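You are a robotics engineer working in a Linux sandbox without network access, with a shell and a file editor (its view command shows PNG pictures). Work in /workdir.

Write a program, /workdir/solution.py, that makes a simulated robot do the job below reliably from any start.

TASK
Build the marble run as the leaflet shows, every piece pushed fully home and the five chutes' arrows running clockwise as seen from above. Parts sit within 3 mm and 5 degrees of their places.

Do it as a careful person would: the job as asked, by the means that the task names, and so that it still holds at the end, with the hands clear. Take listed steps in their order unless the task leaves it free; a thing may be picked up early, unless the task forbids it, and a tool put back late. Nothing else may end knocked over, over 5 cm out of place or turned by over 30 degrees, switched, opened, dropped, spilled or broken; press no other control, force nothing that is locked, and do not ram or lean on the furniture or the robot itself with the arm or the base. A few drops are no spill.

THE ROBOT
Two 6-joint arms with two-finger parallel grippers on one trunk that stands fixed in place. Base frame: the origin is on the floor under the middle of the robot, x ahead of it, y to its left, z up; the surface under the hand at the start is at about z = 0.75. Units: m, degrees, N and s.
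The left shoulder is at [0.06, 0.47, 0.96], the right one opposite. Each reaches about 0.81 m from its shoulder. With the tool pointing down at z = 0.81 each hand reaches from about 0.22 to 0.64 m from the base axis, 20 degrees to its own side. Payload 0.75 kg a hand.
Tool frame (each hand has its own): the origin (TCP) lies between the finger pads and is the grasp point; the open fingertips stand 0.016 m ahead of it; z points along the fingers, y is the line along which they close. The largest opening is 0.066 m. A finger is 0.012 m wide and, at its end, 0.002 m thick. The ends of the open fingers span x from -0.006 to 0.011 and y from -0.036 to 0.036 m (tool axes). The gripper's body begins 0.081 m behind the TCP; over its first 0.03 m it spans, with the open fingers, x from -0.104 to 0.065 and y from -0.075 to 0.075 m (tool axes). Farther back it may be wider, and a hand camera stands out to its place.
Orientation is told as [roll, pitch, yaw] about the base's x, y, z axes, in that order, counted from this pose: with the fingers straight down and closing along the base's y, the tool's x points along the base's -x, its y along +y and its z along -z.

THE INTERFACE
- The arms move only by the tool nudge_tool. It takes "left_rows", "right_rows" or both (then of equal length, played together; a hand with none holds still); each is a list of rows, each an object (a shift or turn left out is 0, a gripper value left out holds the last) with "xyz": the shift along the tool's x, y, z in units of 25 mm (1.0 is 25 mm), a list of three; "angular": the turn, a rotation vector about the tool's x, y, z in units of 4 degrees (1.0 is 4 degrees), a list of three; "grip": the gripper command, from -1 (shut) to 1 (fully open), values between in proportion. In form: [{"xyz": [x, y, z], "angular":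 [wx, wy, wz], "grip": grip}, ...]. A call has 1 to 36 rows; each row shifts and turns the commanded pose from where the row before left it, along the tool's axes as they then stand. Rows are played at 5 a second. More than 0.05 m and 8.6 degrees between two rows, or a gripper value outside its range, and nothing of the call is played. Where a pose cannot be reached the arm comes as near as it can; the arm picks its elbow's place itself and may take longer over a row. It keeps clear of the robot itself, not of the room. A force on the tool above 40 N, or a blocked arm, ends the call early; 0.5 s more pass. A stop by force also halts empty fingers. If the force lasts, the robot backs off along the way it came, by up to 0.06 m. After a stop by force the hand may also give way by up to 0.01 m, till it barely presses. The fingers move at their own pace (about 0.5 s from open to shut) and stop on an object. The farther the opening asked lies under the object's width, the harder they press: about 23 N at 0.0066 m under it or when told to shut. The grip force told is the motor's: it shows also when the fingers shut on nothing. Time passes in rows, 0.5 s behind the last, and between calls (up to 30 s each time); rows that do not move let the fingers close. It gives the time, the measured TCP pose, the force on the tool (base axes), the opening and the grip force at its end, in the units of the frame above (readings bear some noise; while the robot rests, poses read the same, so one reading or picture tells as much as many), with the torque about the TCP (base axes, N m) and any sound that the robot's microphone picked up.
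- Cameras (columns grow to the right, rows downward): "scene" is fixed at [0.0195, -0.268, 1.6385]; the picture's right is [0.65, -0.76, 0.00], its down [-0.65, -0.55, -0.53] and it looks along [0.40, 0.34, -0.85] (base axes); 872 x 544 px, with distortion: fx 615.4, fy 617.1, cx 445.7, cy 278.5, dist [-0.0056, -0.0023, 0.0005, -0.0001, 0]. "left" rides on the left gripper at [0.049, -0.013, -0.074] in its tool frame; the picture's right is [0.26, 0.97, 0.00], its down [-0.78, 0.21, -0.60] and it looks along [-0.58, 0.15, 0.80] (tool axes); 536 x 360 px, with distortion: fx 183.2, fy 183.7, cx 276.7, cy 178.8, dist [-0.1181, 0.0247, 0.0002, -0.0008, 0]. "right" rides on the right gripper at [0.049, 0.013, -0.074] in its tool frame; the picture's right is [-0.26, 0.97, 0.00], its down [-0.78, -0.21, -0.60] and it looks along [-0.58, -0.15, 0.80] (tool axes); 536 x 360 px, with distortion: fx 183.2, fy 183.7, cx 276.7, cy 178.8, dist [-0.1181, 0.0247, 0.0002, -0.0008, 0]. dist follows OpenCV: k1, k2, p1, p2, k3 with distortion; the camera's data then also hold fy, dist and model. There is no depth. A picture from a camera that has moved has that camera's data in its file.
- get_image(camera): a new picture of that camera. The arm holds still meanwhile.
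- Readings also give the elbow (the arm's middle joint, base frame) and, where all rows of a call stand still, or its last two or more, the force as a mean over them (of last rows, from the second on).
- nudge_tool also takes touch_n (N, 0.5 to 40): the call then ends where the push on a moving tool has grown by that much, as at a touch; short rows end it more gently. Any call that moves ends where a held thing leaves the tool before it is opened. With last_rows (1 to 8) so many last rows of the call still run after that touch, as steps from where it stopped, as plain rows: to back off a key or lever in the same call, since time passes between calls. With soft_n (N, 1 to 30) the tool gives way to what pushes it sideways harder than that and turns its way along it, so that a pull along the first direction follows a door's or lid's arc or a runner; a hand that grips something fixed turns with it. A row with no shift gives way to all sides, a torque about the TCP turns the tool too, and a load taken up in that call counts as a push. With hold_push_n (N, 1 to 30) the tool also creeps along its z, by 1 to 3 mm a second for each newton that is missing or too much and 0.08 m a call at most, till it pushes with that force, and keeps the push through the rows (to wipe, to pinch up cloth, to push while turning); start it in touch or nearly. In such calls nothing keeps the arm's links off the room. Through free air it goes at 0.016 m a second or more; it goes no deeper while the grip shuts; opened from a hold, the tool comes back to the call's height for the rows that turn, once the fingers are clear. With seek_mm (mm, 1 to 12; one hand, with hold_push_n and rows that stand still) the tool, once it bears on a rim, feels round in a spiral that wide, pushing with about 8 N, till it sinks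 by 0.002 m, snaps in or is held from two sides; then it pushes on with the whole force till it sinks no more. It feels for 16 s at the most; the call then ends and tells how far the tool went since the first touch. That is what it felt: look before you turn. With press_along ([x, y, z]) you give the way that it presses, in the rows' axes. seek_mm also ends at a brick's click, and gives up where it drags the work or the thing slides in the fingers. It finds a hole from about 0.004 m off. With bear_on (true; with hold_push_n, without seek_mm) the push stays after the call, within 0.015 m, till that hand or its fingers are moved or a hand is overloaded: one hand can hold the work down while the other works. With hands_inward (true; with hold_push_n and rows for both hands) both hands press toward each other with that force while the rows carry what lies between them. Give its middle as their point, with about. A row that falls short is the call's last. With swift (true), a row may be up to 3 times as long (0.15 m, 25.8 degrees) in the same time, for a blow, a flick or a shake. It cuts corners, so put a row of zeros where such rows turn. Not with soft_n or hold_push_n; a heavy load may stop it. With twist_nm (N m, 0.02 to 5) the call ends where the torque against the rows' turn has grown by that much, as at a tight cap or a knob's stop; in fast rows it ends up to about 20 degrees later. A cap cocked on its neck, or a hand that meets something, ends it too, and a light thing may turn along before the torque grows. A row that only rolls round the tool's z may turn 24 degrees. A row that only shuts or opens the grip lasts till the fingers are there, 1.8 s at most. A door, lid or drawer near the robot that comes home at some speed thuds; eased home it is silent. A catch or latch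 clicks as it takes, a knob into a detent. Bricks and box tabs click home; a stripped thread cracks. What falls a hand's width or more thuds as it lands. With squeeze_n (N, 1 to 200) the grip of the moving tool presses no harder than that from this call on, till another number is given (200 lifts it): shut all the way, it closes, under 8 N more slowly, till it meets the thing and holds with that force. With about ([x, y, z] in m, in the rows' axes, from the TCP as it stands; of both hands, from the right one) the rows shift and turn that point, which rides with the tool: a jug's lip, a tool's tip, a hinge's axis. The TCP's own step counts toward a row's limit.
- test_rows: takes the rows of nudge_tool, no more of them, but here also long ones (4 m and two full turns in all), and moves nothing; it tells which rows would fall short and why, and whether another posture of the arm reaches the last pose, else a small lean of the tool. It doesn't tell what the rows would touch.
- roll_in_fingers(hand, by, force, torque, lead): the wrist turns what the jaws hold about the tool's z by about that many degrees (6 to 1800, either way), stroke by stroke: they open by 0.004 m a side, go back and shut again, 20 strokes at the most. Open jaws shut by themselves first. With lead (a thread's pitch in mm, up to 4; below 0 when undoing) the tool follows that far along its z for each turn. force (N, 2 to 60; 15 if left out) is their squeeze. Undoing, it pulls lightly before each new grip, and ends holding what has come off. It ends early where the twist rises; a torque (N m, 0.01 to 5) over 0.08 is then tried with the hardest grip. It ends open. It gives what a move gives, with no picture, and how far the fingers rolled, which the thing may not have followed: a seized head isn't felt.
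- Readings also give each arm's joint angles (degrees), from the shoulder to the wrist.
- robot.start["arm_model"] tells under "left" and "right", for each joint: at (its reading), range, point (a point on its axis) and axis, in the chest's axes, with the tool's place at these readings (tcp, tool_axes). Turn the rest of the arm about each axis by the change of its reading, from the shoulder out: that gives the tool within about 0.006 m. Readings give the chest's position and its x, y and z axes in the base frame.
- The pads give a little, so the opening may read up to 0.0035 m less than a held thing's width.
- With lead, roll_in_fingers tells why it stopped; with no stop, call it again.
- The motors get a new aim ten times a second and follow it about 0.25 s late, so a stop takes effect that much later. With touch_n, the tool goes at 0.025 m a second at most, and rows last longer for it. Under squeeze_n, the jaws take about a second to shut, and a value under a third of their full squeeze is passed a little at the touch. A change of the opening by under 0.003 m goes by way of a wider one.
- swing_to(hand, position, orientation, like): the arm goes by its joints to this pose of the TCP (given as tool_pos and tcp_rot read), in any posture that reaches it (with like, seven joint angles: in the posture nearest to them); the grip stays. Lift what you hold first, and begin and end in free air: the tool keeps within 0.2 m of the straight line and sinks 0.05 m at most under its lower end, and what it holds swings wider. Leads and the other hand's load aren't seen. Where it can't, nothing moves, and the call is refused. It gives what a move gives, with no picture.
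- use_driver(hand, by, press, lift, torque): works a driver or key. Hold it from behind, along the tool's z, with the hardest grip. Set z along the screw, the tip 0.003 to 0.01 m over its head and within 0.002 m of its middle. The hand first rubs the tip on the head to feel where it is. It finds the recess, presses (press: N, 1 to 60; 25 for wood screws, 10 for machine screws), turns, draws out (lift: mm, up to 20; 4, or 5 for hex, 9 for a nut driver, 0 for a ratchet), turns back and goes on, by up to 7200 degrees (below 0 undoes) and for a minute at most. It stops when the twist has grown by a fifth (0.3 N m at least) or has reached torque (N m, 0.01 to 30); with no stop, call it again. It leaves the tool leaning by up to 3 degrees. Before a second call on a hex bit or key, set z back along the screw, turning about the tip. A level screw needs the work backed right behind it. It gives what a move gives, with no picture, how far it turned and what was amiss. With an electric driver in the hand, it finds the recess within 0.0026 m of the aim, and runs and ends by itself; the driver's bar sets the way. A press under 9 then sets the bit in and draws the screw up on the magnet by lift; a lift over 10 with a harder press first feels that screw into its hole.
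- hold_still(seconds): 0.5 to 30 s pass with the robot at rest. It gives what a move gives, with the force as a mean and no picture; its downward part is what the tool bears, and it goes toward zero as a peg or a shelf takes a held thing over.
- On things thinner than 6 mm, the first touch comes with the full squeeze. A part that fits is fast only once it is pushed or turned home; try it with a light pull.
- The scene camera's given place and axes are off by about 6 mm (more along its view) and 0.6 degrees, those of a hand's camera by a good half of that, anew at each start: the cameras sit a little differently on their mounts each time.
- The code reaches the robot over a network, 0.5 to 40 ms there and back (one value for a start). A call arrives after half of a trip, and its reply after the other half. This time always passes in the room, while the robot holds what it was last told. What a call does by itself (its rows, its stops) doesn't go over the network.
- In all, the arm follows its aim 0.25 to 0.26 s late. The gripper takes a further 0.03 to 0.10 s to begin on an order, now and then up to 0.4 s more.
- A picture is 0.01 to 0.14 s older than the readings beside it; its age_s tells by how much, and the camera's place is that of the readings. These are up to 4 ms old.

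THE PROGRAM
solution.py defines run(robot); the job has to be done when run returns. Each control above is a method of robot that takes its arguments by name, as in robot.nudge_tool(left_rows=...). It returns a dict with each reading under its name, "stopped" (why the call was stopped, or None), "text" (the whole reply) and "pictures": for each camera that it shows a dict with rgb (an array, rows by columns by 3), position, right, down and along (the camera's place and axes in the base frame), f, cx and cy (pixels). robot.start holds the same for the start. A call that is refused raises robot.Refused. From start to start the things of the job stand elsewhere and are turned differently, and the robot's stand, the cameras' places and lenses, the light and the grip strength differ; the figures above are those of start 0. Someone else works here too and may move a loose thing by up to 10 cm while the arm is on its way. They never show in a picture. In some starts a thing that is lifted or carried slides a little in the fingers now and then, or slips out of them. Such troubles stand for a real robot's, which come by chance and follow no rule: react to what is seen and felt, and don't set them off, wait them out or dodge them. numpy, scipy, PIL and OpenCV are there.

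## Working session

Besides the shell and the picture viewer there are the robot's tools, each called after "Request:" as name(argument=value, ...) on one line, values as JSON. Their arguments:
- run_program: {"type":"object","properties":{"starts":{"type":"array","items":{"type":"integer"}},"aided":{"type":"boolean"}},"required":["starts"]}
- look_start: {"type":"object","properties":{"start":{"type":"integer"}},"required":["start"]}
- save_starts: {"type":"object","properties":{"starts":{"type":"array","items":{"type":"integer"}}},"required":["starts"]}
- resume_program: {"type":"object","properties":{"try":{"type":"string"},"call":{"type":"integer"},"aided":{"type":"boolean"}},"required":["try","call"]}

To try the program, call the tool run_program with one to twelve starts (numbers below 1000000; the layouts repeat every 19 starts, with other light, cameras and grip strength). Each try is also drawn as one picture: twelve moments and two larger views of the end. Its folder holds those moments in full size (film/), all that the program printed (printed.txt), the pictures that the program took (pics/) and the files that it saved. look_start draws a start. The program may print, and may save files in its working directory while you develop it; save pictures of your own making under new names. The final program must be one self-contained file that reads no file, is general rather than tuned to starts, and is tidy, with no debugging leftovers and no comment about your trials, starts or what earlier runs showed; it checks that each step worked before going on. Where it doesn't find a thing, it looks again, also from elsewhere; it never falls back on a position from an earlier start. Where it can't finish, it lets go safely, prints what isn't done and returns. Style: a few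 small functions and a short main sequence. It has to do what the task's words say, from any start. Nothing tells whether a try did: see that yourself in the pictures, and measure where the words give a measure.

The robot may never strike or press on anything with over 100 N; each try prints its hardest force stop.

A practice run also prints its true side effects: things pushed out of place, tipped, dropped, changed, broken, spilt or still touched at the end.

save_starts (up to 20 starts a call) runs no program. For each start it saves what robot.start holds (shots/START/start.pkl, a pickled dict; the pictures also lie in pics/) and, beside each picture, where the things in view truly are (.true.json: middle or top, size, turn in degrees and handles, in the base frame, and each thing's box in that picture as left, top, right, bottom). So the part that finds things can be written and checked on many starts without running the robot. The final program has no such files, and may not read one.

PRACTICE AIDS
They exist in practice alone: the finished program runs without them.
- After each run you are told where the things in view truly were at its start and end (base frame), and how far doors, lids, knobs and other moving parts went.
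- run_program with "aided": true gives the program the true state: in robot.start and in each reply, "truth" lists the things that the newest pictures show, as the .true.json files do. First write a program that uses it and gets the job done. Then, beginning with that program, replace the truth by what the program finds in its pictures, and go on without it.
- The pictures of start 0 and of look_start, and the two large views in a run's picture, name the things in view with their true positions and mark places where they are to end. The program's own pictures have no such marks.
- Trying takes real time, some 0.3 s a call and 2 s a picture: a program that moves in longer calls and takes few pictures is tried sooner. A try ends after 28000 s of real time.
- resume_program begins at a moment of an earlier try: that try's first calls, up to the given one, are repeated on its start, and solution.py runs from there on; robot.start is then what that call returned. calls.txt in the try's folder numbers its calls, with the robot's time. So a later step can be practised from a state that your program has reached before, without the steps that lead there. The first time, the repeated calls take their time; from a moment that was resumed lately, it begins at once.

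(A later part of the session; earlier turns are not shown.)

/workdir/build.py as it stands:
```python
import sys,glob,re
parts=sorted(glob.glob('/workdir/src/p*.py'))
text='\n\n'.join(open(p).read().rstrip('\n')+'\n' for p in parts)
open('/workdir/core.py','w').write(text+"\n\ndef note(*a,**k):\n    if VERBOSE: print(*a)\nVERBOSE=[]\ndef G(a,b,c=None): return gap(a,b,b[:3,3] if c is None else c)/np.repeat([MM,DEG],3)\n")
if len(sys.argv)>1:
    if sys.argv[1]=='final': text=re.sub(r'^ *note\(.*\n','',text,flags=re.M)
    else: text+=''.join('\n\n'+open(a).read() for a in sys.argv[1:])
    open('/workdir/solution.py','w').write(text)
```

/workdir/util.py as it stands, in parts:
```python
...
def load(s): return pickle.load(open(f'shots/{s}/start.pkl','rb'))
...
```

Request:
run_program(starts=[191,192,193,194,195,196,197,198,199,201,204,190], aided=false)

```text
start 191: the program ran to its end; ended at 844 s after 485 calls; force stops 0; side effects: none; picture: runs/019_start191/film.png
truly, at the start (base frame, m): finish dish middle [0.412, -0.071, 0.778], turned 4.0 degrees; blue chute middle [0.63, 0.235, 0.778], turned -88.0 degrees; red chute middle [0.425, -0.205, 0.778], turned 93.0 degrees; yellow chute middle [0.425, 0.189, 0.778], turned -175.0 degrees; purple chute middle [0.532, 0.327, 0.775], turned -140.0 degrees; orange chute middle [0.415, 0.321, 0.775], turned 108.0 degrees; column tube middle [0.63, -0.15, 0.778], turned -90.0 degrees; column tube middle [0.63, -0.213, 0.778], turned -90.0 degrees; column tube middle [0.587, -0.298, 0.778], turned -62.0 degrees; column tube middle [0.56, -0.162, 0.778], turned 23.0 degrees; column tube middle [0.397, 0.02, 0.778], turned 72.0 degrees; column tube middle [0.516, -0.215, 0.778],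 turned 2.0 degrees; column tube middle [0.457, 0.018, 0.778], turned 94.0 degrees; column tube middle [0.328, -0.175, 0.765], turned -102.0 degrees; column tube middle [0.59, 0.091, 0.778], turned -114.0 degrees; column tube middle [0.323, 0.067, 0.765], turned 101.0 degrees
truly, at the end (base frame, m): finish dish middle [0.547, 0.003, 0.786], turned -45.0 degrees; blue chute middle [0.518, -0.018, 0.822], turned 90.0 degrees; red chute middle [0.568, -0.068, 0.857], turned 180.0 degrees; yellow chute middle [0.618, -0.018, 0.893], turned -90.0 degrees; purple chute middle [0.568, 0.032, 0.929], turned 0.0 degrees; orange chute middle [0.518, -0.018, 0.965], turned 90.0 degrees; column tube middle [0.518, 0.032, 0.893], turned -78.0 degrees; column tube middle [0.518, 0.032, 0.857], turned -91.0 degrees; column tube middle [0.617, -0.068, 0.786], turned 0.0 degrees; column tube middle [0.618, -0.068, 0.822], turned -18.0 degrees; column tube middle [0.618, 0.032, 0.786], turned 53.0 degrees; column tube middle [0.518, -0.068, 0.786], turned -42.0 degrees; column tube middle [0.617, 0.032, 0.822], turned 58.0 degrees; column tube middle [0.518, -0.068, 0.893], turned 179.0 degrees; column tube middle [0.618, 0.032, 0.857], turned -100.0 degrees; column tube middle [0.519, -0.068, 0.929], turned -75.0 degrees
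Trying again: the tube piece isn't where it was.
The marble run is built.

start 192: the program ran to its end; ended at 784 s after 452 calls; force stops 0; side effects: none; picture: runs/019_start192/film.png
truly, at the start (base frame, m): finish dish middle [0.316, -0.013, 0.774], turned 89.0 degrees; blue chute middle [0.58, 0.235, 0.778], turned -88.0 degrees; red chute middle [0.355, -0.291, 0.778], turned 96.0 degrees; yellow chute middle [0.463, 0.294, 0.775], turned -97.0 degrees; purple chute middle [0.52, 0.151, 0.778], turned 90.0 degrees; orange chute middle [0.354, 0.263, 0.778], turned -110.0 degrees; column tube middle [0.58, -0.15, 0.778], turned -90.0 degrees; column tube middle [0.58, -0.213, 0.778], turned -90.0 degrees; column tube middle [0.559, -0.273, 0.778], turned 3.0 degrees; column tube middle [0.448, -0.297, 0.778], turned 177.0 degrees; column tube middle [0.461, -0.223, 0.778], turned -42.0 degrees; column tube middle [0.317, -0.109, 0.772], turned 130.0 degrees; column tube middle [0.311, -0.181, 0.772], turned 155.0 degrees; column tube middle [0.396, -0.045, 0.778], turned -47.0 degrees; column tube middle [0.663, 0.09, 0.765], turned -79.0 degrees; column tube middle [0.445, 0.125, 0.778], turned -126.0 degrees
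truly, at the end (base frame, m): finish dish middle [0.498, 0.0, 0.786], turned -45.0 degrees; blue chute middle [0.469, -0.021, 0.822], turned 90.0 degrees; red chute middle [0.519, -0.071, 0.857], turned -180.0 degrees; yellow chute middle [0.569, -0.02, 0.893], turned -89.0 degrees; purple chute middle [0.518, 0.029, 0.929], turned 0.0 degrees; orange chute middle [0.469, -0.02, 0.965], turned 90.0 degrees; column tube middle [0.469, -0.072, 0.893], turned -164.0 degrees; column tube middle [0.468, 0.029, 0.893], turned -123.0 degrees; column tube middle [0.569, -0.071, 0.786], turned 64.0 degrees; column tube middle [0.469, -0.071, 0.786], turned 23.0 degrees; column tube middle [0.569, -0.07, 0.822], turned -83.0 degrees; column tube middle [0.568, 0.029, 0.822], turned 131.0 degrees; column tube middle [0.568, 0.03, 0.857], turned -157.0 degrees; column tube middle [0.569, 0.029, 0.786], turned -6.0 degrees; column tube middle [0.469, -0.071, 0.929], turned -151.0 degrees; column tube middle [0.468, 0.029, 0.857], turned -89.0 degrees
The marble run is built.

start 193: the program ran to its end; ended at 670 s after 407 calls; force stops 0; side effects: none; picture: runs/019_start193/film.png
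truly, at the start (base frame, m): finish dish middle [0.359, -0.054, 0.778], turned -47.0 degrees; blue chute middle [0.607, 0.232, 0.775], turned -171.0 degrees; red chute middle [0.321, -0.274, 0.775], turned 110.0 degrees; yellow chute middle [0.433, 0.248, 0.778], turned -94.0 degrees; purple chute middle [0.502, 0.23, 0.778], turned 83.0 degrees; orange chute middle [0.38, 0.235, 0.778], turned -87.0 degrees; column tube middle [0.58, -0.15, 0.778], turned -90.0 degrees; column tube middle [0.58, -0.213, 0.778], turned -90.0 degrees; column tube middle [0.573, -0.317, 0.778], turned -139.0 degrees; column tube middle [0.395, -0.233, 0.778], turned 43.0 degrees; column tube middle [0.529, -0.222, 0.778], turned -67.0 degrees; column tube middle [0.514, -0.276, 0.778], turned -90.0 degrees; column tube middle [0.53, -0.166, 0.778], turned -168.0 degrees; column tube middle [0.396, -0.175, 0.778], turned -161.0 degrees; column tube middle [0.66, 0.17, 0.772], turned 94.0 degrees; column tube middle [0.472, 0.1, 0.778], turned 115.0 degrees
truly, at the end (base frame, m): finish dish middle [0.498, 0.001, 0.786], turned -45.0 degrees; blue chute middle [0.468, -0.02, 0.822], turned 90.0 degrees; red chute middle [0.519, -0.07, 0.857], turned 180.0 degrees; yellow chute middle [0.569, -0.021, 0.893], turned -91.0 degrees; purple chute middle [0.519, 0.03, 0.929], turned 0.0 degrees; orange chute middle [0.468, -0.02, 0.965], turned 89.0 degrees; column tube middle [0.468, -0.07, 0.929], turned -125.0 degrees; column tube middle [0.568, -0.07, 0.822], turned -89.0 degrees; column tube middle [0.469, 0.03, 0.857], turned -65.0 degrees; column tube middle [0.469, 0.03, 0.893], turned 0.0 degrees; column tube middle [0.568, -0.07, 0.786], turned -94.0 degrees; column tube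 middle [0.569, 0.03, 0.822], turned -102.0 degrees; column tube middle [0.468, -0.07, 0.893], turned 166.0 degrees; column tube middle [0.468, -0.07, 0.786], turned 97.0 degrees; column tube middle [0.569, 0.029, 0.857], turned 67.0 degrees; column tube middle [0.569, 0.029, 0.786], turned 167.0 degrees
The marble run is built.

start 194: the program ran to its end; ended at 773 s after 435 calls; force stops 0; side effects: none; picture: runs/019_start194/film.png
truly, at the start (base frame, m): finish dish middle [0.3, -0.047, 0.776], turned 20.0 degrees; blue chute middle [0.53, 0.185, 0.778], turned -88.0 degrees; red chute middle [0.318, -0.359, 0.777], turned 178.0 degrees; yellow chute middle [0.4, 0.185, 0.778], turned 88.0 degrees; purple chute middle [0.465, 0.19, 0.778], turned -92.0 degrees; orange chute middle [0.33, 0.185, 0.778], turned -87.0 degrees; column tube middle [0.53, -0.2, 0.778], turned -90.0 degrees; column tube middle [0.53, -0.263, 0.778], turned -90.0 degrees; column tube middle [0.496, -0.369, 0.778], turned 43.0 degrees; column tube middle [0.369, -0.205, 0.778], turned -96.0 degrees; column tube middle [0.464, -0.263, 0.778], turned -90.0 degrees; column tube middle [0.255, -0.249, 0.772], turned 177.0 degrees; column tube middle [0.421, -0.317, 0.778], turned 119.0 degrees; column tube middle [0.398, -0.263, 0.778], turned -90.0 degrees; column tube middle [0.618, 0.053, 0.766], turned -94.0 degrees; column tube middle [0.331, -0.131, 0.778], turned -62.0 degrees
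truly, at the end (base frame, m): finish dish middle [0.447, -0.05, 0.786], turned -45.0 degrees; blue chute middle [0.418, -0.071, 0.822], turned 90.0 degrees; red chute middle [0.468, -0.121, 0.857], turned 180.0 degrees; yellow chute middle [0.517, -0.071, 0.893], turned -90.0 degrees; purple chute middle [0.466, -0.021, 0.929], turned -1.0 degrees; orange chute middle [0.417, -0.07, 0.965], turned 90.0 degrees; column tube middle [0.418, -0.12, 0.893], turned -166.0 degrees; column tube middle [0.518, -0.021, 0.822], turned -129.0 degrees; column tube middle [0.518, -0.121, 0.786], turned 72.0 degrees; column tube middle [0.417, -0.021, 0.893], turned 175.0 degrees; column tube middle [0.518, -0.021, 0.786], turned -176.0 degrees; column tube middle [0.518, -0.121, 0.822], turned 63.0 degrees; column tube middle [0.418, -0.121, 0.786], turned 52.0 degrees; column tube middle [0.417, -0.021, 0.857], turned -72.0 degrees; column tube middle [0.417, -0.12, 0.929], turned -15.0 degrees; column tube middle [0.517, -0.021, 0.857], turned -128.0 degrees
The marble run is built.

start 195: the program ran to its end; ended at 743 s after 423 calls; force stops 0; side effects: none; picture: runs/019_start195/film.png
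truly, at the start (base frame, m): finish dish middle [0.387, 0.029, 0.778], turned -87.0 degrees; blue chute middle [0.662, 0.184, 0.772], turned 91.0 degrees; red chute middle [0.349, -0.096, 0.775], turned -34.0 degrees; yellow chute middle [0.45, 0.285, 0.778], turned 88.0 degrees; purple chute middle [0.515, 0.29, 0.778], turned -92.0 degrees; orange chute middle [0.381, 0.362, 0.775], turned -88.0 degrees; column tube middle [0.58, -0.1, 0.778], turned -90.0 degrees; column tube middle [0.58, -0.163, 0.778], turned -90.0 degrees; column tube middle [0.53, -0.203, 0.778], turned 19.0 degrees; column tube middle [0.271, -0.177, 0.765], turned 89.0 degrees; column tube middle [0.52, -0.121, 0.778], turned -151.0 degrees; column tube middle [0.502, -0.252, 0.778], turned 93.0 degrees; column tube middle [0.464, -0.109, 0.778], turned 100.0 degrees; column tube middle [0.416, -0.191, 0.778], turned -60.0 degrees; column tube middle [0.537, 0.149, 0.778], turned 98.0 degrees; column tube middle [0.31, 0.076, 0.772], turned 154.0 degrees
truly, at the end (base frame, m): finish dish middle [0.498, 0.051, 0.786], turned -45.0 degrees; blue chute middle [0.469, 0.03, 0.822], turned 90.0 degrees; red chute middle [0.518, -0.021, 0.857], turned 180.0 degrees; yellow chute middle [0.568, 0.029, 0.893], turned -90.0 degrees; purple chute middle [0.519, 0.079, 0.929], turned 0.0 degrees; orange chute middle [0.468, 0.03, 0.965], turned 90.0 degrees; column tube middle [0.468, -0.02, 0.893], turned -127.0 degrees; column tube middle [0.469, -0.02, 0.786], turned -60.0 degrees; column tube middle [0.568, -0.021, 0.786], turned -10.0 degrees; column tube middle [0.468, -0.02, 0.929], turned -75.0 degrees; column tube middle [0.568, -0.02, 0.822], turned 171.0 degrees; column tube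 middle [0.568, 0.08, 0.857], turned 66.0 degrees; column tube middle [0.468, 0.08, 0.893], turned 59.0 degrees; column tube middle [0.469, 0.079, 0.857], turned -107.0 degrees; column tube middle [0.569, 0.079, 0.822], turned 140.0 degrees; column tube middle [0.569, 0.08, 0.786], turned 73.0 degrees
The marble run is built.

start 196: the program ran to its end; ended at 722 s after 422 calls; force stops 0; side effects: none; picture: runs/019_start196/film.png
truly, at the start (base frame, m): finish dish middle [0.391, 0.012, 0.776], turned 6.0 degrees; blue chute middle [0.63, 0.285, 0.778], turned -88.0 degrees; red chute middle [0.398, -0.062, 0.775], turned 175.0 degrees; yellow chute middle [0.43, 0.275, 0.778], turned 177.0 degrees; purple chute middle [0.565, 0.29, 0.778], turned -92.0 degrees; orange chute middle [0.429, 0.379, 0.775], turned 104.0 degrees; column tube middle [0.63, -0.1, 0.778], turned -90.0 degrees; column tube middle [0.63, -0.163, 0.778], turned -90.0 degrees; column tube middle [0.61, -0.258, 0.778], turned 21.0 degrees; column tube middle [0.564, -0.1, 0.778], turned -90.0 degrees; column tube middle [0.478, -0.237, 0.778], turned -74.0 degrees; column tube middle [0.509, -0.121, 0.778], turned 106.0 degrees; column tube middle [0.348, -0.205, 0.772], turned 179.0 degrees; column tube middle [0.403, -0.253, 0.778], turned 1.0 degrees; column tube middle [0.71, 0.251, 0.772], turned 91.0 degrees; column tube middle [0.496, 0.366, 0.777], turned 70.0 degrees
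truly, at the end (base frame, m): finish dish middle [0.545, 0.053, 0.786], turned -45.0 degrees; blue chute middle [0.516, 0.031, 0.822], turned 91.0 degrees; red chute middle [0.565, -0.018, 0.857], turned -180.0 degrees; yellow chute middle [0.615, 0.032, 0.893], turned -90.0 degrees; purple chute middle [0.564, 0.082, 0.929], turned -1.0 degrees; orange chute middle [0.515, 0.033, 0.965], turned 90.0 degrees; column tube middle [0.515, -0.018, 0.929], turned -119.0 degrees; column tube middle [0.515, -0.018, 0.893], turned -77.0 degrees; column tube middle [0.516, -0.019, 0.786], turned 9.0 degrees; column tube middle [0.515, 0.082, 0.893], turned -122.0 degrees; column tube middle [0.616, -0.018, 0.786], turned -132.0 degrees; column tube middle [0.515, 0.082, 0.857], turned 153.0 degrees; column tube middle [0.615, 0.082, 0.857], turned -117.0 degrees; column tube middle [0.616, -0.018, 0.822], turned -29.0 degrees; column tube middle [0.615, 0.081, 0.822], turned 83.0 degrees; marble funnel middle [0.514, -0.017, 1.001], turned -77.0 degrees
The marble run is built.

start 197: the program ran to its end; ended at 834 s after 460 calls; force stops 0; side effects: none; picture: runs/019_start197/film.png
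truly, at the start (base frame, m): finish dish middle [0.387, -0.021, 0.778], turned -87.0 degrees; blue chute middle [0.58, 0.235, 0.778], turned -88.0 degrees; red chute middle [0.432, -0.201, 0.778], turned 4.0 degrees; yellow chute middle [0.45, 0.235, 0.778], turned 88.0 degrees; purple chute middle [0.515, 0.24, 0.778], turned -92.0 degrees; orange chute middle [0.351, 0.128, 0.778], turned -91.0 degrees; column tube middle [0.575, -0.163, 0.778], turned -96.0 degrees; column tube middle [0.56, -0.226, 0.778], turned -40.0 degrees; column tube middle [0.557, -0.303, 0.778], turned 96.0 degrees; column tube middle [0.498, 0.105, 0.778], turned 179.0 degrees; column tube middle [0.31, -0.261, 0.772], turned 28.0 degrees; column tube middle [0.503, -0.278, 0.778], turned -116.0 degrees; column tube middle [0.391, -0.15, 0.778], turned -179.0 degrees; column tube middle [0.301, -0.192, 0.772], turned 71.0 degrees; column tube middle [0.575, 0.115, 0.778], turned -90.0 degrees; column tube middle [0.276, -0.01, 0.765], turned -85.0 degrees
truly, at the end (base frame, m): finish dish middle [0.497, 0.002, 0.786], turned -45.0 degrees; blue chute middle [0.468, -0.019, 0.822], turned 91.0 degrees; red chute middle [0.518, -0.07, 0.857], turned 180.0 degrees; yellow chute middle [0.568, -0.02, 0.893], turned -89.0 degrees; purple chute middle [0.517, 0.03, 0.929], turned 0.0 degrees; orange chute middle [0.468, -0.02, 0.965], turned 90.0 degrees; column tube middle [0.468, -0.07, 0.893], turned -90.0 degrees; column tube middle [0.568, -0.07, 0.822], turned -75.0 degrees; column tube middle [0.568, 0.031, 0.857], turned 57.0 degrees; column tube middle [0.568, 0.031, 0.786], turned 128.0 degrees; column tube middle [0.468, -0.069, 0.786], turned 177.0 degrees; column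 tube middle [0.568, -0.069, 0.786], turned 126.0 degrees; column tube middle [0.568, 0.031, 0.822], turned -134.0 degrees; marble funnel middle [0.467, -0.07, 1.001], turned -113.0 degrees; spire middle [0.468, 0.03, 1.001], turned -169.0 degrees; kitchen scale tare button middle [0.584, -0.525, 0.769], slid to -0.0 (shut 0.0, open 0.002)
truly, parts that move: kitchen scale tare button slides from 0 (shut) to 2 (open) mm: -0 at the start, -0 to -0 on the way, -0 at the end
Trying again: the tube piece isn't where it was.
The marble run is built.

start 198: the program ran to its end; ended at 857 s after 501 calls; force stops 0; side effects: none; picture: runs/019_start198/film.png
truly, at the start (base frame, m): finish dish middle [0.387, -0.021, 0.778], turned -87.0 degrees; blue chute middle [0.58, 0.235, 0.778], turned -88.0 degrees; red chute middle [0.375, -0.205, 0.778], turned 93.0 degrees; yellow chute middle [0.45, 0.235, 0.778], turned 88.0 degrees; purple chute middle [0.515, 0.24, 0.778], turned -92.0 degrees; orange chute middle [0.34, 0.275, 0.775], turned 27.0 degrees; column tube middle [0.58, -0.15, 0.778], turned -90.0 degrees; column tube middle [0.539, -0.208, 0.778], turned -23.0 degrees; column tube middle [0.566, -0.319, 0.778], turned 41.0 degrees; column tube middle [0.301, -0.157, 0.772], turned 82.0 degrees; column tube middle [0.458, -0.135, 0.778], turned -1.0 degrees; column tube middle [0.503, -0.265, 0.778], turned -72.0 degrees; column tube middle [0.3, -0.305, 0.772], turned -46.0 degrees; column tube middle [0.448, -0.213, 0.778], turned -90.0 degrees; column tube middle [0.66, 0.098, 0.765], turned -93.0 degrees; column tube middle [0.305, -0.098, 0.772], turned 1.0 degrees
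truly, at the end (base frame, m): finish dish middle [0.498, 0.002, 0.786], turned -45.0 degrees; blue chute middle [0.469, -0.019, 0.822], turned 89.0 degrees; red chute middle [0.519, -0.07, 0.857], turned 180.0 degrees; yellow chute middle [0.568, -0.02, 0.893], turned -90.0 degrees; purple chute middle [0.519, 0.03, 0.929], turned 0.0 degrees; orange chute middle [0.469, -0.02, 0.965], turned 90.0 degrees; column tube middle [0.469, -0.07, 0.893], turned -42.0 degrees; column tube middle [0.568, 0.031, 0.857], turned -61.0 degrees; column tube middle [0.469, -0.069, 0.786], turned 77.0 degrees; column tube middle [0.569, -0.069, 0.786], turned 132.0 degrees; column tube middle [0.569, -0.069, 0.822], turned -76.0 degrees; column tube middle [0.569, 0.031, 0.822], turned -104.0 degrees; column tube middle [0.469, 0.03, 0.857], turned -120.0 degrees; column tube middle [0.469, 0.03, 0.893], turned -17.0 degrees; column tube middle [0.469, -0.07, 0.929], turned -116.0 degrees; column tube middle [0.569, 0.031, 0.786], turned 50.0 degrees
Trying again: the blue piece isn't where it was.
Trying again: stopped in row 17 (left hand): the held thing left the tool; the commanded pose is now the measured one.
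The marble run is built.

start 199: the program ran to its end; ended at 690 s after 406 calls; force stops 0; side effects: none; picture: runs/019_start199/film.png
truly, at the start (base frame, m): finish dish middle [0.361, 0.081, 0.778], turned -71.0 degrees; blue chute middle [0.654, 0.254, 0.772], turned 95.0 degrees; red chute middle [0.38, -0.309, 0.778], turned -89.0 degrees; yellow chute middle [0.413, 0.321, 0.775], turned 111.0 degrees; purple chute middle [0.506, 0.162, 0.778], turned -49.0 degrees; orange chute middle [0.321, 0.32, 0.772], turned -101.0 degrees; column tube middle [0.566, -0.162, 0.778], turned 59.0 degrees; column tube middle [0.58, -0.213, 0.778], turned -90.0 degrees; column tube middle [0.526, -0.313, 0.778], turned 51.0 degrees; column tube middle [0.411, -0.112, 0.778], turned 168.0 degrees; column tube middle [0.448, -0.166, 0.778], turned -179.0 degrees; column tube middle [0.271, -0.233, 0.766], turned -86.0 degrees; column tube middle [0.309, -0.132, 0.772], turned -2.0 degrees; column tube middle [0.506, -0.208, 0.778], turned -104.0 degrees; column tube middle [0.665, 0.09, 0.772], turned -172.0 degrees; column tube middle [0.39, -0.031, 0.778], turned -166.0 degrees
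truly, at the end (base frame, m): finish dish middle [0.497, 0.002, 0.786], turned -45.0 degrees; blue chute middle [0.468, -0.019, 0.822], turned 90.0 degrees; red chute middle [0.518, -0.07, 0.857], turned 180.0 degrees; yellow chute middle [0.567, -0.02, 0.893], turned -89.0 degrees; purple chute middle [0.517, 0.03, 0.929], turned 0.0 degrees; orange chute middle [0.467, -0.019, 0.965], turned 91.0 degrees; column tube middle [0.467, 0.03, 0.893], turned 12.0 degrees; column tube middle [0.568, -0.07, 0.822], turned -97.0 degrees; column tube middle [0.568, -0.069, 0.786], turned 135.0 degrees; column tube middle [0.467, 0.03, 0.857], turned 130.0 degrees; column tube middle [0.468, -0.069, 0.786], turned 176.0 degrees; column tube middle [0.468, -0.069, 0.929], turned 91.0 degrees; column tube middle [0.568, 0.03, 0.822], turned 13.0 degrees; column tube middle [0.567, 0.03, 0.857], turned -170.0 degrees; column tube middle [0.468, -0.069, 0.893], turned -173.0 degrees; column tube middle [0.568, 0.031, 0.786], turned -129.0 degrees
The marble run is built.

start 201: the program ran to its end; ended at 756 s after 428 calls; force stops 0; side effects: none; picture: runs/019_start201/film.png
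truly, at the start (base frame, m): finish dish middle [0.284, 0.011, 0.776], turned 65.0 degrees; blue chute middle [0.53, 0.285, 0.778], turned -88.0 degrees; red chute middle [0.325, -0.155, 0.778], turned 93.0 degrees; yellow chute middle [0.4, 0.285, 0.778], turned 88.0 degrees; purple chute middle [0.471, 0.241, 0.778], turned 92.0 degrees; orange chute middle [0.256, 0.251, 0.772], turned -95.0 degrees; column tube middle [0.53, -0.1, 0.778], turned -90.0 degrees; column tube middle [0.522, -0.176, 0.778], turned -121.0 degrees; column tube middle [0.53, -0.226, 0.778], turned -90.0 degrees; column tube middle [0.464, -0.1, 0.778], turned -90.0 degrees; column tube middle [0.264, -0.228, 0.774], turned 177.0 degrees; column tube middle [0.475, -0.253, 0.778], turned -7.0 degrees; column tube middle [0.398, -0.1, 0.778], turned -90.0 degrees; column tube middle [0.398, -0.163, 0.778], turned -90.0 degrees; column tube middle [0.559, 0.151, 0.778], turned 56.0 degrees; column tube middle [0.342, 0.366, 0.777], turned 67.0 degrees
truly, at the end (base frame, m): finish dish middle [0.449, 0.052, 0.786], turned -45.0 degrees; blue chute middle [0.42, 0.031, 0.822], turned 90.0 degrees; red chute middle [0.47, -0.019, 0.857], turned -179.0 degrees; yellow chute middle [0.519, 0.032, 0.893], turned -90.0 degrees; purple chute middle [0.469, 0.081, 0.929], turned 1.0 degrees; orange chute middle [0.419, 0.03, 0.965], turned 91.0 degrees; column tube middle [0.42, -0.02, 0.929], turned -131.0 degrees; column tube middle [0.52, -0.018, 0.822], turned -165.0 degrees; column tube middle [0.419, 0.08, 0.858], turned -134.0 degrees; column tube middle [0.42, -0.02, 0.893], turned 166.0 degrees; column tube middle [0.52, -0.019, 0.786], turned 69.0 degrees; column tube middle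 [0.421, -0.02, 0.786], turned -83.0 degrees; column tube middle [0.519, 0.082, 0.857], turned -52.0 degrees; column tube middle [0.52, 0.082, 0.822], turned 53.0 degrees; column tube middle [0.52, 0.082, 0.786], turned -61.0 degrees; marble funnel middle [0.42, -0.019, 1.001], turned -118.0 degrees
The marble run is built.

start 204: the program ran to its end; ended at 884 s after 480 calls; force stops 0; side effects: none; picture: runs/019_start204/film.png
truly, at the start (base frame, m): finish dish middle [0.296, 0.059, 0.778], turned 145.0 degrees; blue chute middle [0.593, 0.257, 0.769], turned -110.0 degrees; red chute middle [0.325, -0.155, 0.778], turned 93.0 degrees; yellow chute middle [0.374, 0.28, 0.778], turned -120.0 degrees; purple chute middle [0.465, 0.29, 0.778], turned -92.0 degrees; orange chute middle [0.234, 0.374, 0.766], turned 85.0 degrees; column tube middle [0.53, -0.1, 0.778], turned -90.0 degrees; column tube middle [0.53, -0.163, 0.778], turned -90.0 degrees; column tube middle [0.516, -0.259, 0.778], turned -123.0 degrees; column tube middle [0.26, -0.201, 0.772], turned -108.0 degrees; column tube middle [0.394, -0.12, 0.778], turned -12.0 degrees; column tube middle [0.411, -0.258, 0.778], turned 116.0 degrees; column tube middle [0.244, -0.112, 0.772], turned 10.0 degrees; column tube middle [0.355, -0.257, 0.778], turned -153.0 degrees; column tube middle [0.525, 0.165, 0.778], turned -90.0 degrees; column tube middle [0.458, 0.182, 0.778], turned -178.0 degrees
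truly, at the end (base frame, m): blue chute middle [0.42, 0.03, 0.822], turned 90.0 degrees; red chute middle [0.471, -0.02, 0.857], turned -180.0 degrees; yellow chute middle [0.52, 0.03, 0.893], turned -90.0 degrees; purple chute middle [0.47, 0.08, 0.929], turned 1.0 degrees; orange chute middle [0.42, 0.03, 0.965], turned 90.0 degrees; column tube middle [0.42, -0.02, 0.929], turned -128.0 degrees; column tube middle [0.42, -0.02, 0.786], turned -97.0 degrees; column tube middle [0.52, -0.021, 0.786], turned -58.0 degrees; column tube middle [0.42, 0.08, 0.893], turned -169.0 degrees; column tube middle [0.42, 0.08, 0.857], turned -69.0 degrees; column tube middle [0.521, -0.02, 0.822], turned 68.0 degrees; column tube middle [0.52, 0.08, 0.857], turned 97.0 degrees; column tube middle [0.421, -0.02, 0.893], turned 44.0 degrees; marble funnel middle [0.419, -0.02, 1.001], turned 13.0 degrees; spire middle [0.42, 0.079, 1.001], turned 119.0 degrees; kitchen scale tare button middle [0.534, -0.475, 0.769], slid to -0.0 (shut 0.0, open 0.002)
truly, parts that move: kitchen scale tare button slides from 0 (shut) to 2 (open) mm: -0 at the start, -0 to -0 on the way, -0 at the end
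The marble run is built.

start 190: the program ran to its end; ended at 768 s after 441 calls; force stops 0; side effects: none; picture: runs/019_start190/film.png
truly, at the start (base frame, m): finish dish middle [0.387, 0.129, 0.778], turned -87.0 degrees; blue chute middle [0.522, 0.275, 0.778], turned -175.0 degrees; red chute middle [0.375, -0.055, 0.778], turned 93.0 degrees; yellow chute middle [0.45, 0.385, 0.778], turned 88.0 degrees; purple chute middle [0.515, 0.39, 0.778], turned -92.0 degrees; orange chute middle [0.347, 0.281, 0.778], turned 85.0 degrees; column tube middle [0.585, -0.114, 0.778], turned -174.0 degrees; column tube middle [0.58, -0.063, 0.778], turned -90.0 degrees; column tube middle [0.576, -0.164, 0.778], turned 97.0 degrees; column tube middle [0.479, -0.152, 0.778], turned 91.0 degrees; column tube middle [0.336, -0.16, 0.778], turned -40.0 degrees; column tube middle [0.287, 0.061, 0.765], turned -95.0 degrees; column tube middle [0.302, -0.092, 0.772], turned 35.0 degrees; column tube middle [0.529, -0.073, 0.778], turned 1.0 degrees; column tube middle [0.642, 0.305, 0.772], turned -71.0 degrees; column tube middle [0.375, 0.434, 0.778], turned -73.0 degrees
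truly, at the end (base frame, m): finish dish middle [0.497, 0.151, 0.786], turned -45.0 degrees; blue chute middle [0.468, 0.13, 0.822], turned 90.0 degrees; red chute middle [0.517, 0.08, 0.857], turned 180.0 degrees; yellow chute middle [0.567, 0.13, 0.893], turned -90.0 degrees; purple chute middle [0.518, 0.18, 0.929], turned 0.0 degrees; orange chute middle [0.467, 0.131, 0.965], turned 89.0 degrees; column tube middle [0.468, 0.181, 0.893], turned 176.0 degrees; column tube middle [0.467, 0.081, 0.893], turned -86.0 degrees; column tube middle [0.568, 0.181, 0.857], turned 120.0 degrees; column tube middle [0.468, 0.18, 0.857], turned -106.0 degrees; column tube middle [0.568, 0.181, 0.822], turned 23.0 degrees; column tube middle [0.467, 0.081, 0.929], turned 73.0 degrees; column tube middle [0.468, 0.08, 0.786], turned 101.0 degrees; column tube middle [0.567, 0.08, 0.822], turned 59.0 degrees; column tube middle [0.568, 0.08, 0.786], turned -70.0 degrees; column tube middle [0.569, 0.18, 0.786], turned 11.0 degrees
The marble run is built.
```

View /workdir/runs/019_start196/film.png

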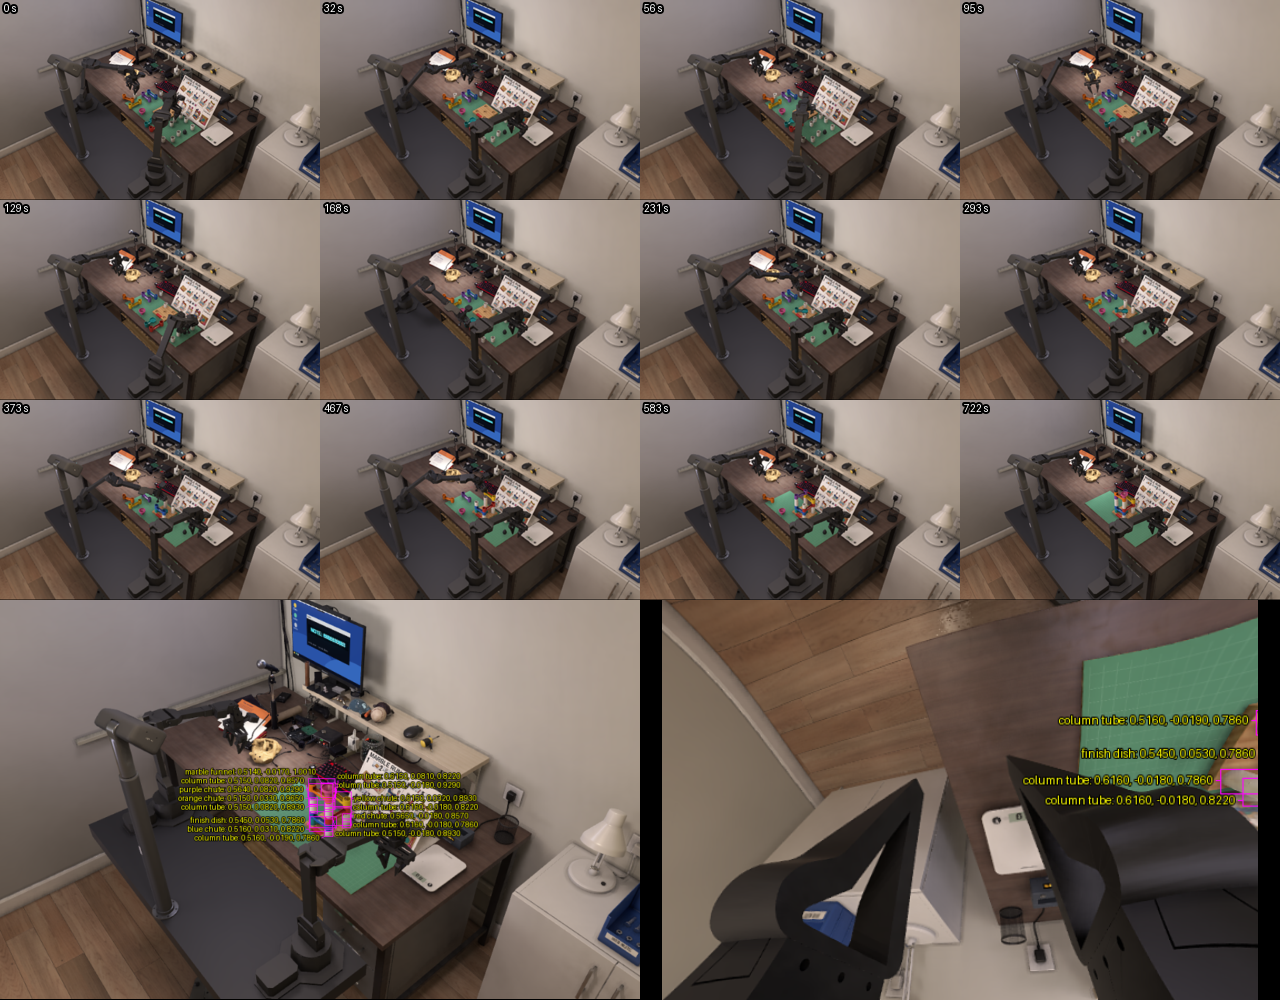

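```bash
cd /workdir; ls runs/019_start196 runs/019_start196/film; python - <<'E'
import json,glob
for f in sorted(glob.glob('shots/6/pics/*.true.json'))[:3]:
    d=json.load(open(f))
    print(f,[ (t.get('name'),t.get('middle')) for t in (d if isinstance(d,list) else d.get('things',[]))][:20])
E
```

```text
runs/019_start196:
calls.txt
film
film.png
pics
printed.txt
solution.py

runs/019_start196/film:
00_0s.png
01_32s.png
02_56s.png
03_95s.png
04_129s.png
05_168s.png
06_231s.png
07_293s.png
08_373s.png
09_467s.png
10_583s.png
11_722s.png
shots/6/pics/000_left.true.json [('finish dish', None), ('blue chute', None), ('red chute', None), ('yellow chute', None), ('purple chute', None), ('orange chute', None), ('column tube', None), ('column tube', None), ('column tube', None), ('column tube', None), ('column tube', None), ('column tube', None), ('column tube', None), ('column tube', None), ('column tube', None), ('column tube', None)]
shots/6/pics/000_right.true.json [('finish dish', None), ('blue chute', None), ('red chute', None), ('yellow chute', None), ('purple chute', None), ('orange chute', None), ('column tube', None), ('column tube', None), ('column tube', None), ('column tube', None), ('column tube', None), ('column tube', None), ('column tube', None), ('column tube', None), ('column tube', None), ('column tube', None)]
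shots/6/pics/000_scene.true.json [('finish dish', None), ('blue chute', None), ('red chute', None), ('yellow chute', None), ('purple chute', None), ('orange chute', None), ('column tube', None), ('column tube', None), ('column tube', None), ('column tube', None), ('column tube', None), ('column tube', None), ('column tube', None), ('column tube', None), ('column tube', None), ('column tube', None)]
```

```bash
cd /workdir && cp solution.py final_019.py && cat dev.py dv.py; python -c "
import json;d=json.load(open('shots/6/pics/000_left.true.json'));print(d[0] if isinstance(d,list) else d['things'][0])"; python build.py xdev.py
```

```text
from dv import *
import glob,json,sys
names=Counter()
for s in range(38):
    for c in('scene','left','right'):
        for t in json.load(open(f'shots/{s}/pics/000_{c}.true.json'))['things']:
            names[t['name']]+=1
            if 'base' in t['name'] or 'plate' in t['name']: last=(s,t)
if len(sys.argv)>2: print(names)
for r in sorted(glob.glob('runs/'+sys.argv[1])):
    T=[t for t in logs(r+'/log.pkl')[-1]['truth'] if kind_of(t['name'])]
    P=np.array([t['centre'] for t in T]);K=[kind_of(t['name']) for t in T]
    c0=P[K.index('blue')]+[.05,0,0];c0=np.round((c0-[.018,.03,0])/.05)*.05+[.018,.03,0];c0[2]=.756
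    N=np.array([apply(s.pose,[.04085*(s.kind=='dish'),0,.022]) for s in SEATS])
    idx=[np.linalg.norm(N+c0-p,axis=1).argmin() for p in P];D=(P-c0-N[idx])[:,:2]/MM;st=((N[idx,2]-.03)/.036).round();ok=abs(D).max(1)<8
    b=(st==0)&ok
    A=lambda n:np.array([[[1,0,-y],[0,1,x]] for x,y,_ in n/MM]).reshape(-1,3)
    m=np.linalg.lstsq(A(N[idx][b]),D[b].ravel(),rcond=None)[0];E=D-(A(N[idx])@m).reshape(-1,2)
    print(r[5:],'plate',m[:2].round(1),round(m[2]/DEG,1),'by storey rel',[float(np.linalg.norm(E[(st==k)&ok],axis=1).max().round(1)) for k in range(7) if ((st==k)&ok).any()],'world max',np.linalg.norm(D[ok],axis=1).max().round(1),'tilt',max(t['tilt'] for t,o in zip(T,ok) if o))
from core import *
import pickle
np.set_printoptions(suppress=True,precision=2,linewidth=220,legacy="1.25")
def draw(v,bodies,z=2,crop=None,gamma=.8,col=(0,255,255),cover=False):
    im=(255*(v.picture['rgb'][:,:,::-1]/255.)**gamma).astype(np.uint8)
    if cover: im[v.covered>0,2]=120
    im=cv2.resize(im,None,fx=z,fy=z,interpolation=cv2.INTER_CUBIC)
    for b in bodies:
        for u in (v.edges(b,[o for o in bodies if o is not b])[0]+.5)*z-.5: cv2.circle(im,tuple(np.round(u).astype(int)),1 if z>1.5 else 0,col,-1)
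    if crop is not None:
        x,y,w,h=[int(round(a*z)) for a in crop];im=np.pad(im,((h,h),(w,w),(0,0)))[y+h:y+2*h,x+w:x+2*w]
    return im
def sheet(ims,n,name='v/a.png'):
    H=max(i.shape[0] for i in ims);W=max(i.shape[1] for i in ims)
    ims=[np.pad(i,((0,H-i.shape[0]),(0,W-i.shape[1]),(0,0))) for i in ims];ims+=[ims[0]*0]*(-len(ims)%n)
    cv2.imwrite(name,np.vstack([np.hstack(ims[i:i+n]) for i in range(0,len(ims),n)]))
def kind_of(name):
    for k in list(CHUTES)+['tube','dish','funnel','spire']:
        if k in name: return k
def truth_body(t):
    k=kind_of(t['name']);R=rotation(Z*t['yaw']*DEG)
    return Body(SHAPES[k],frame(R,t['centre']-R@[.04085*(k=='dish'),0,.022]),k)
def logs(path):
    f=open(path if path.endswith('pkl') else f'runs/{path}/log.pkl','rb');L=[]
    while True:
        try: L.append(pickle.load(f))
        except EOFError: return L
def view(d): return View(d['pic'] if d['pic']['rgb'].ndim==3 else dict(d['pic'],rgb=cv2.imdecode(d['pic']['rgb'],1)),d['pose'],Body(finger_shape(round(d['opening'],3)),d['tool']))
def bodies(L): return [Body(SHAPES[k] if k else plate_shape(),p,k) for k,p in L or ()]
{'name': 'finish dish', 'centre': [0.391, 0.012, 0.776], 'size': [0.114, 0.054, 0.044], 'yaw': 6.0, 'tilt': 6, 'foot_top_z': [0.748, 0.804], 'box': [170, 67, 206, 127]}
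```

Request:
run_program(starts=[196], aided=true)

```text
start 196: the program ran to its end; ended at 726 s after 429 calls; force stops 0; side effects: none; picture: runs/020_start196/film.png
truly, at the start (base frame, m): finish dish middle [0.391, 0.012, 0.776], turned 6.0 degrees; blue chute middle [0.63, 0.285, 0.778], turned -88.0 degrees; red chute middle [0.398, -0.062, 0.775], turned 175.0 degrees; yellow chute middle [0.43, 0.275, 0.778], turned 177.0 degrees; purple chute middle [0.565, 0.29, 0.778], turned -92.0 degrees; orange chute middle [0.429, 0.379, 0.775], turned 104.0 degrees; column tube middle [0.63, -0.1, 0.778], turned -90.0 degrees; column tube middle [0.63, -0.163, 0.778], turned -90.0 degrees; column tube middle [0.61, -0.258, 0.778], turned 21.0 degrees; column tube middle [0.564, -0.1, 0.778], turned -90.0 degrees; column tube middle [0.478, -0.237, 0.778], turned -74.0 degrees; column tube middle [0.509, -0.121, 0.778], turned 106.0 degrees; column tube middle [0.348, -0.205, 0.772], turned 179.0 degrees; column tube middle [0.403, -0.253, 0.778], turned 1.0 degrees; column tube middle [0.71, 0.251, 0.772], turned 91.0 degrees; column tube middle [0.496, 0.366, 0.777], turned 70.0 degrees
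truly, at the end (base frame, m): finish dish middle [0.544, 0.053, 0.786], turned -44.0 degrees; blue chute middle [0.515, 0.032, 0.822], turned 91.0 degrees; red chute middle [0.566, -0.018, 0.857], turned -179.0 degrees; yellow chute middle [0.615, 0.033, 0.893], turned -89.0 degrees; purple chute middle [0.565, 0.082, 0.929], turned 0.0 degrees; orange chute middle [0.516, 0.032, 0.965], turned 90.0 degrees; column tube middle [0.516, -0.018, 0.929], turned -112.0 degrees; column tube middle [0.516, -0.018, 0.893], turned -71.0 degrees; column tube middle [0.616, -0.016, 0.786], turned 10.0 degrees; column tube middle [0.515, 0.082, 0.893], turned -111.0 degrees; column tube middle [0.517, -0.018, 0.786], turned -133.0 degrees; column tube middle [0.515, 0.081, 0.857], turned 156.0 degrees; column tube middle [0.615, 0.083, 0.857], turned -119.0 degrees; column tube middle [0.616, -0.017, 0.822], turned -34.0 degrees; column tube middle [0.615, 0.083, 0.822], turned 92.0 degrees; marble funnel middle [0.516, -0.017, 1.001], turned -80.0 degrees
The marble run is built.
calls 429 cpu 32
```

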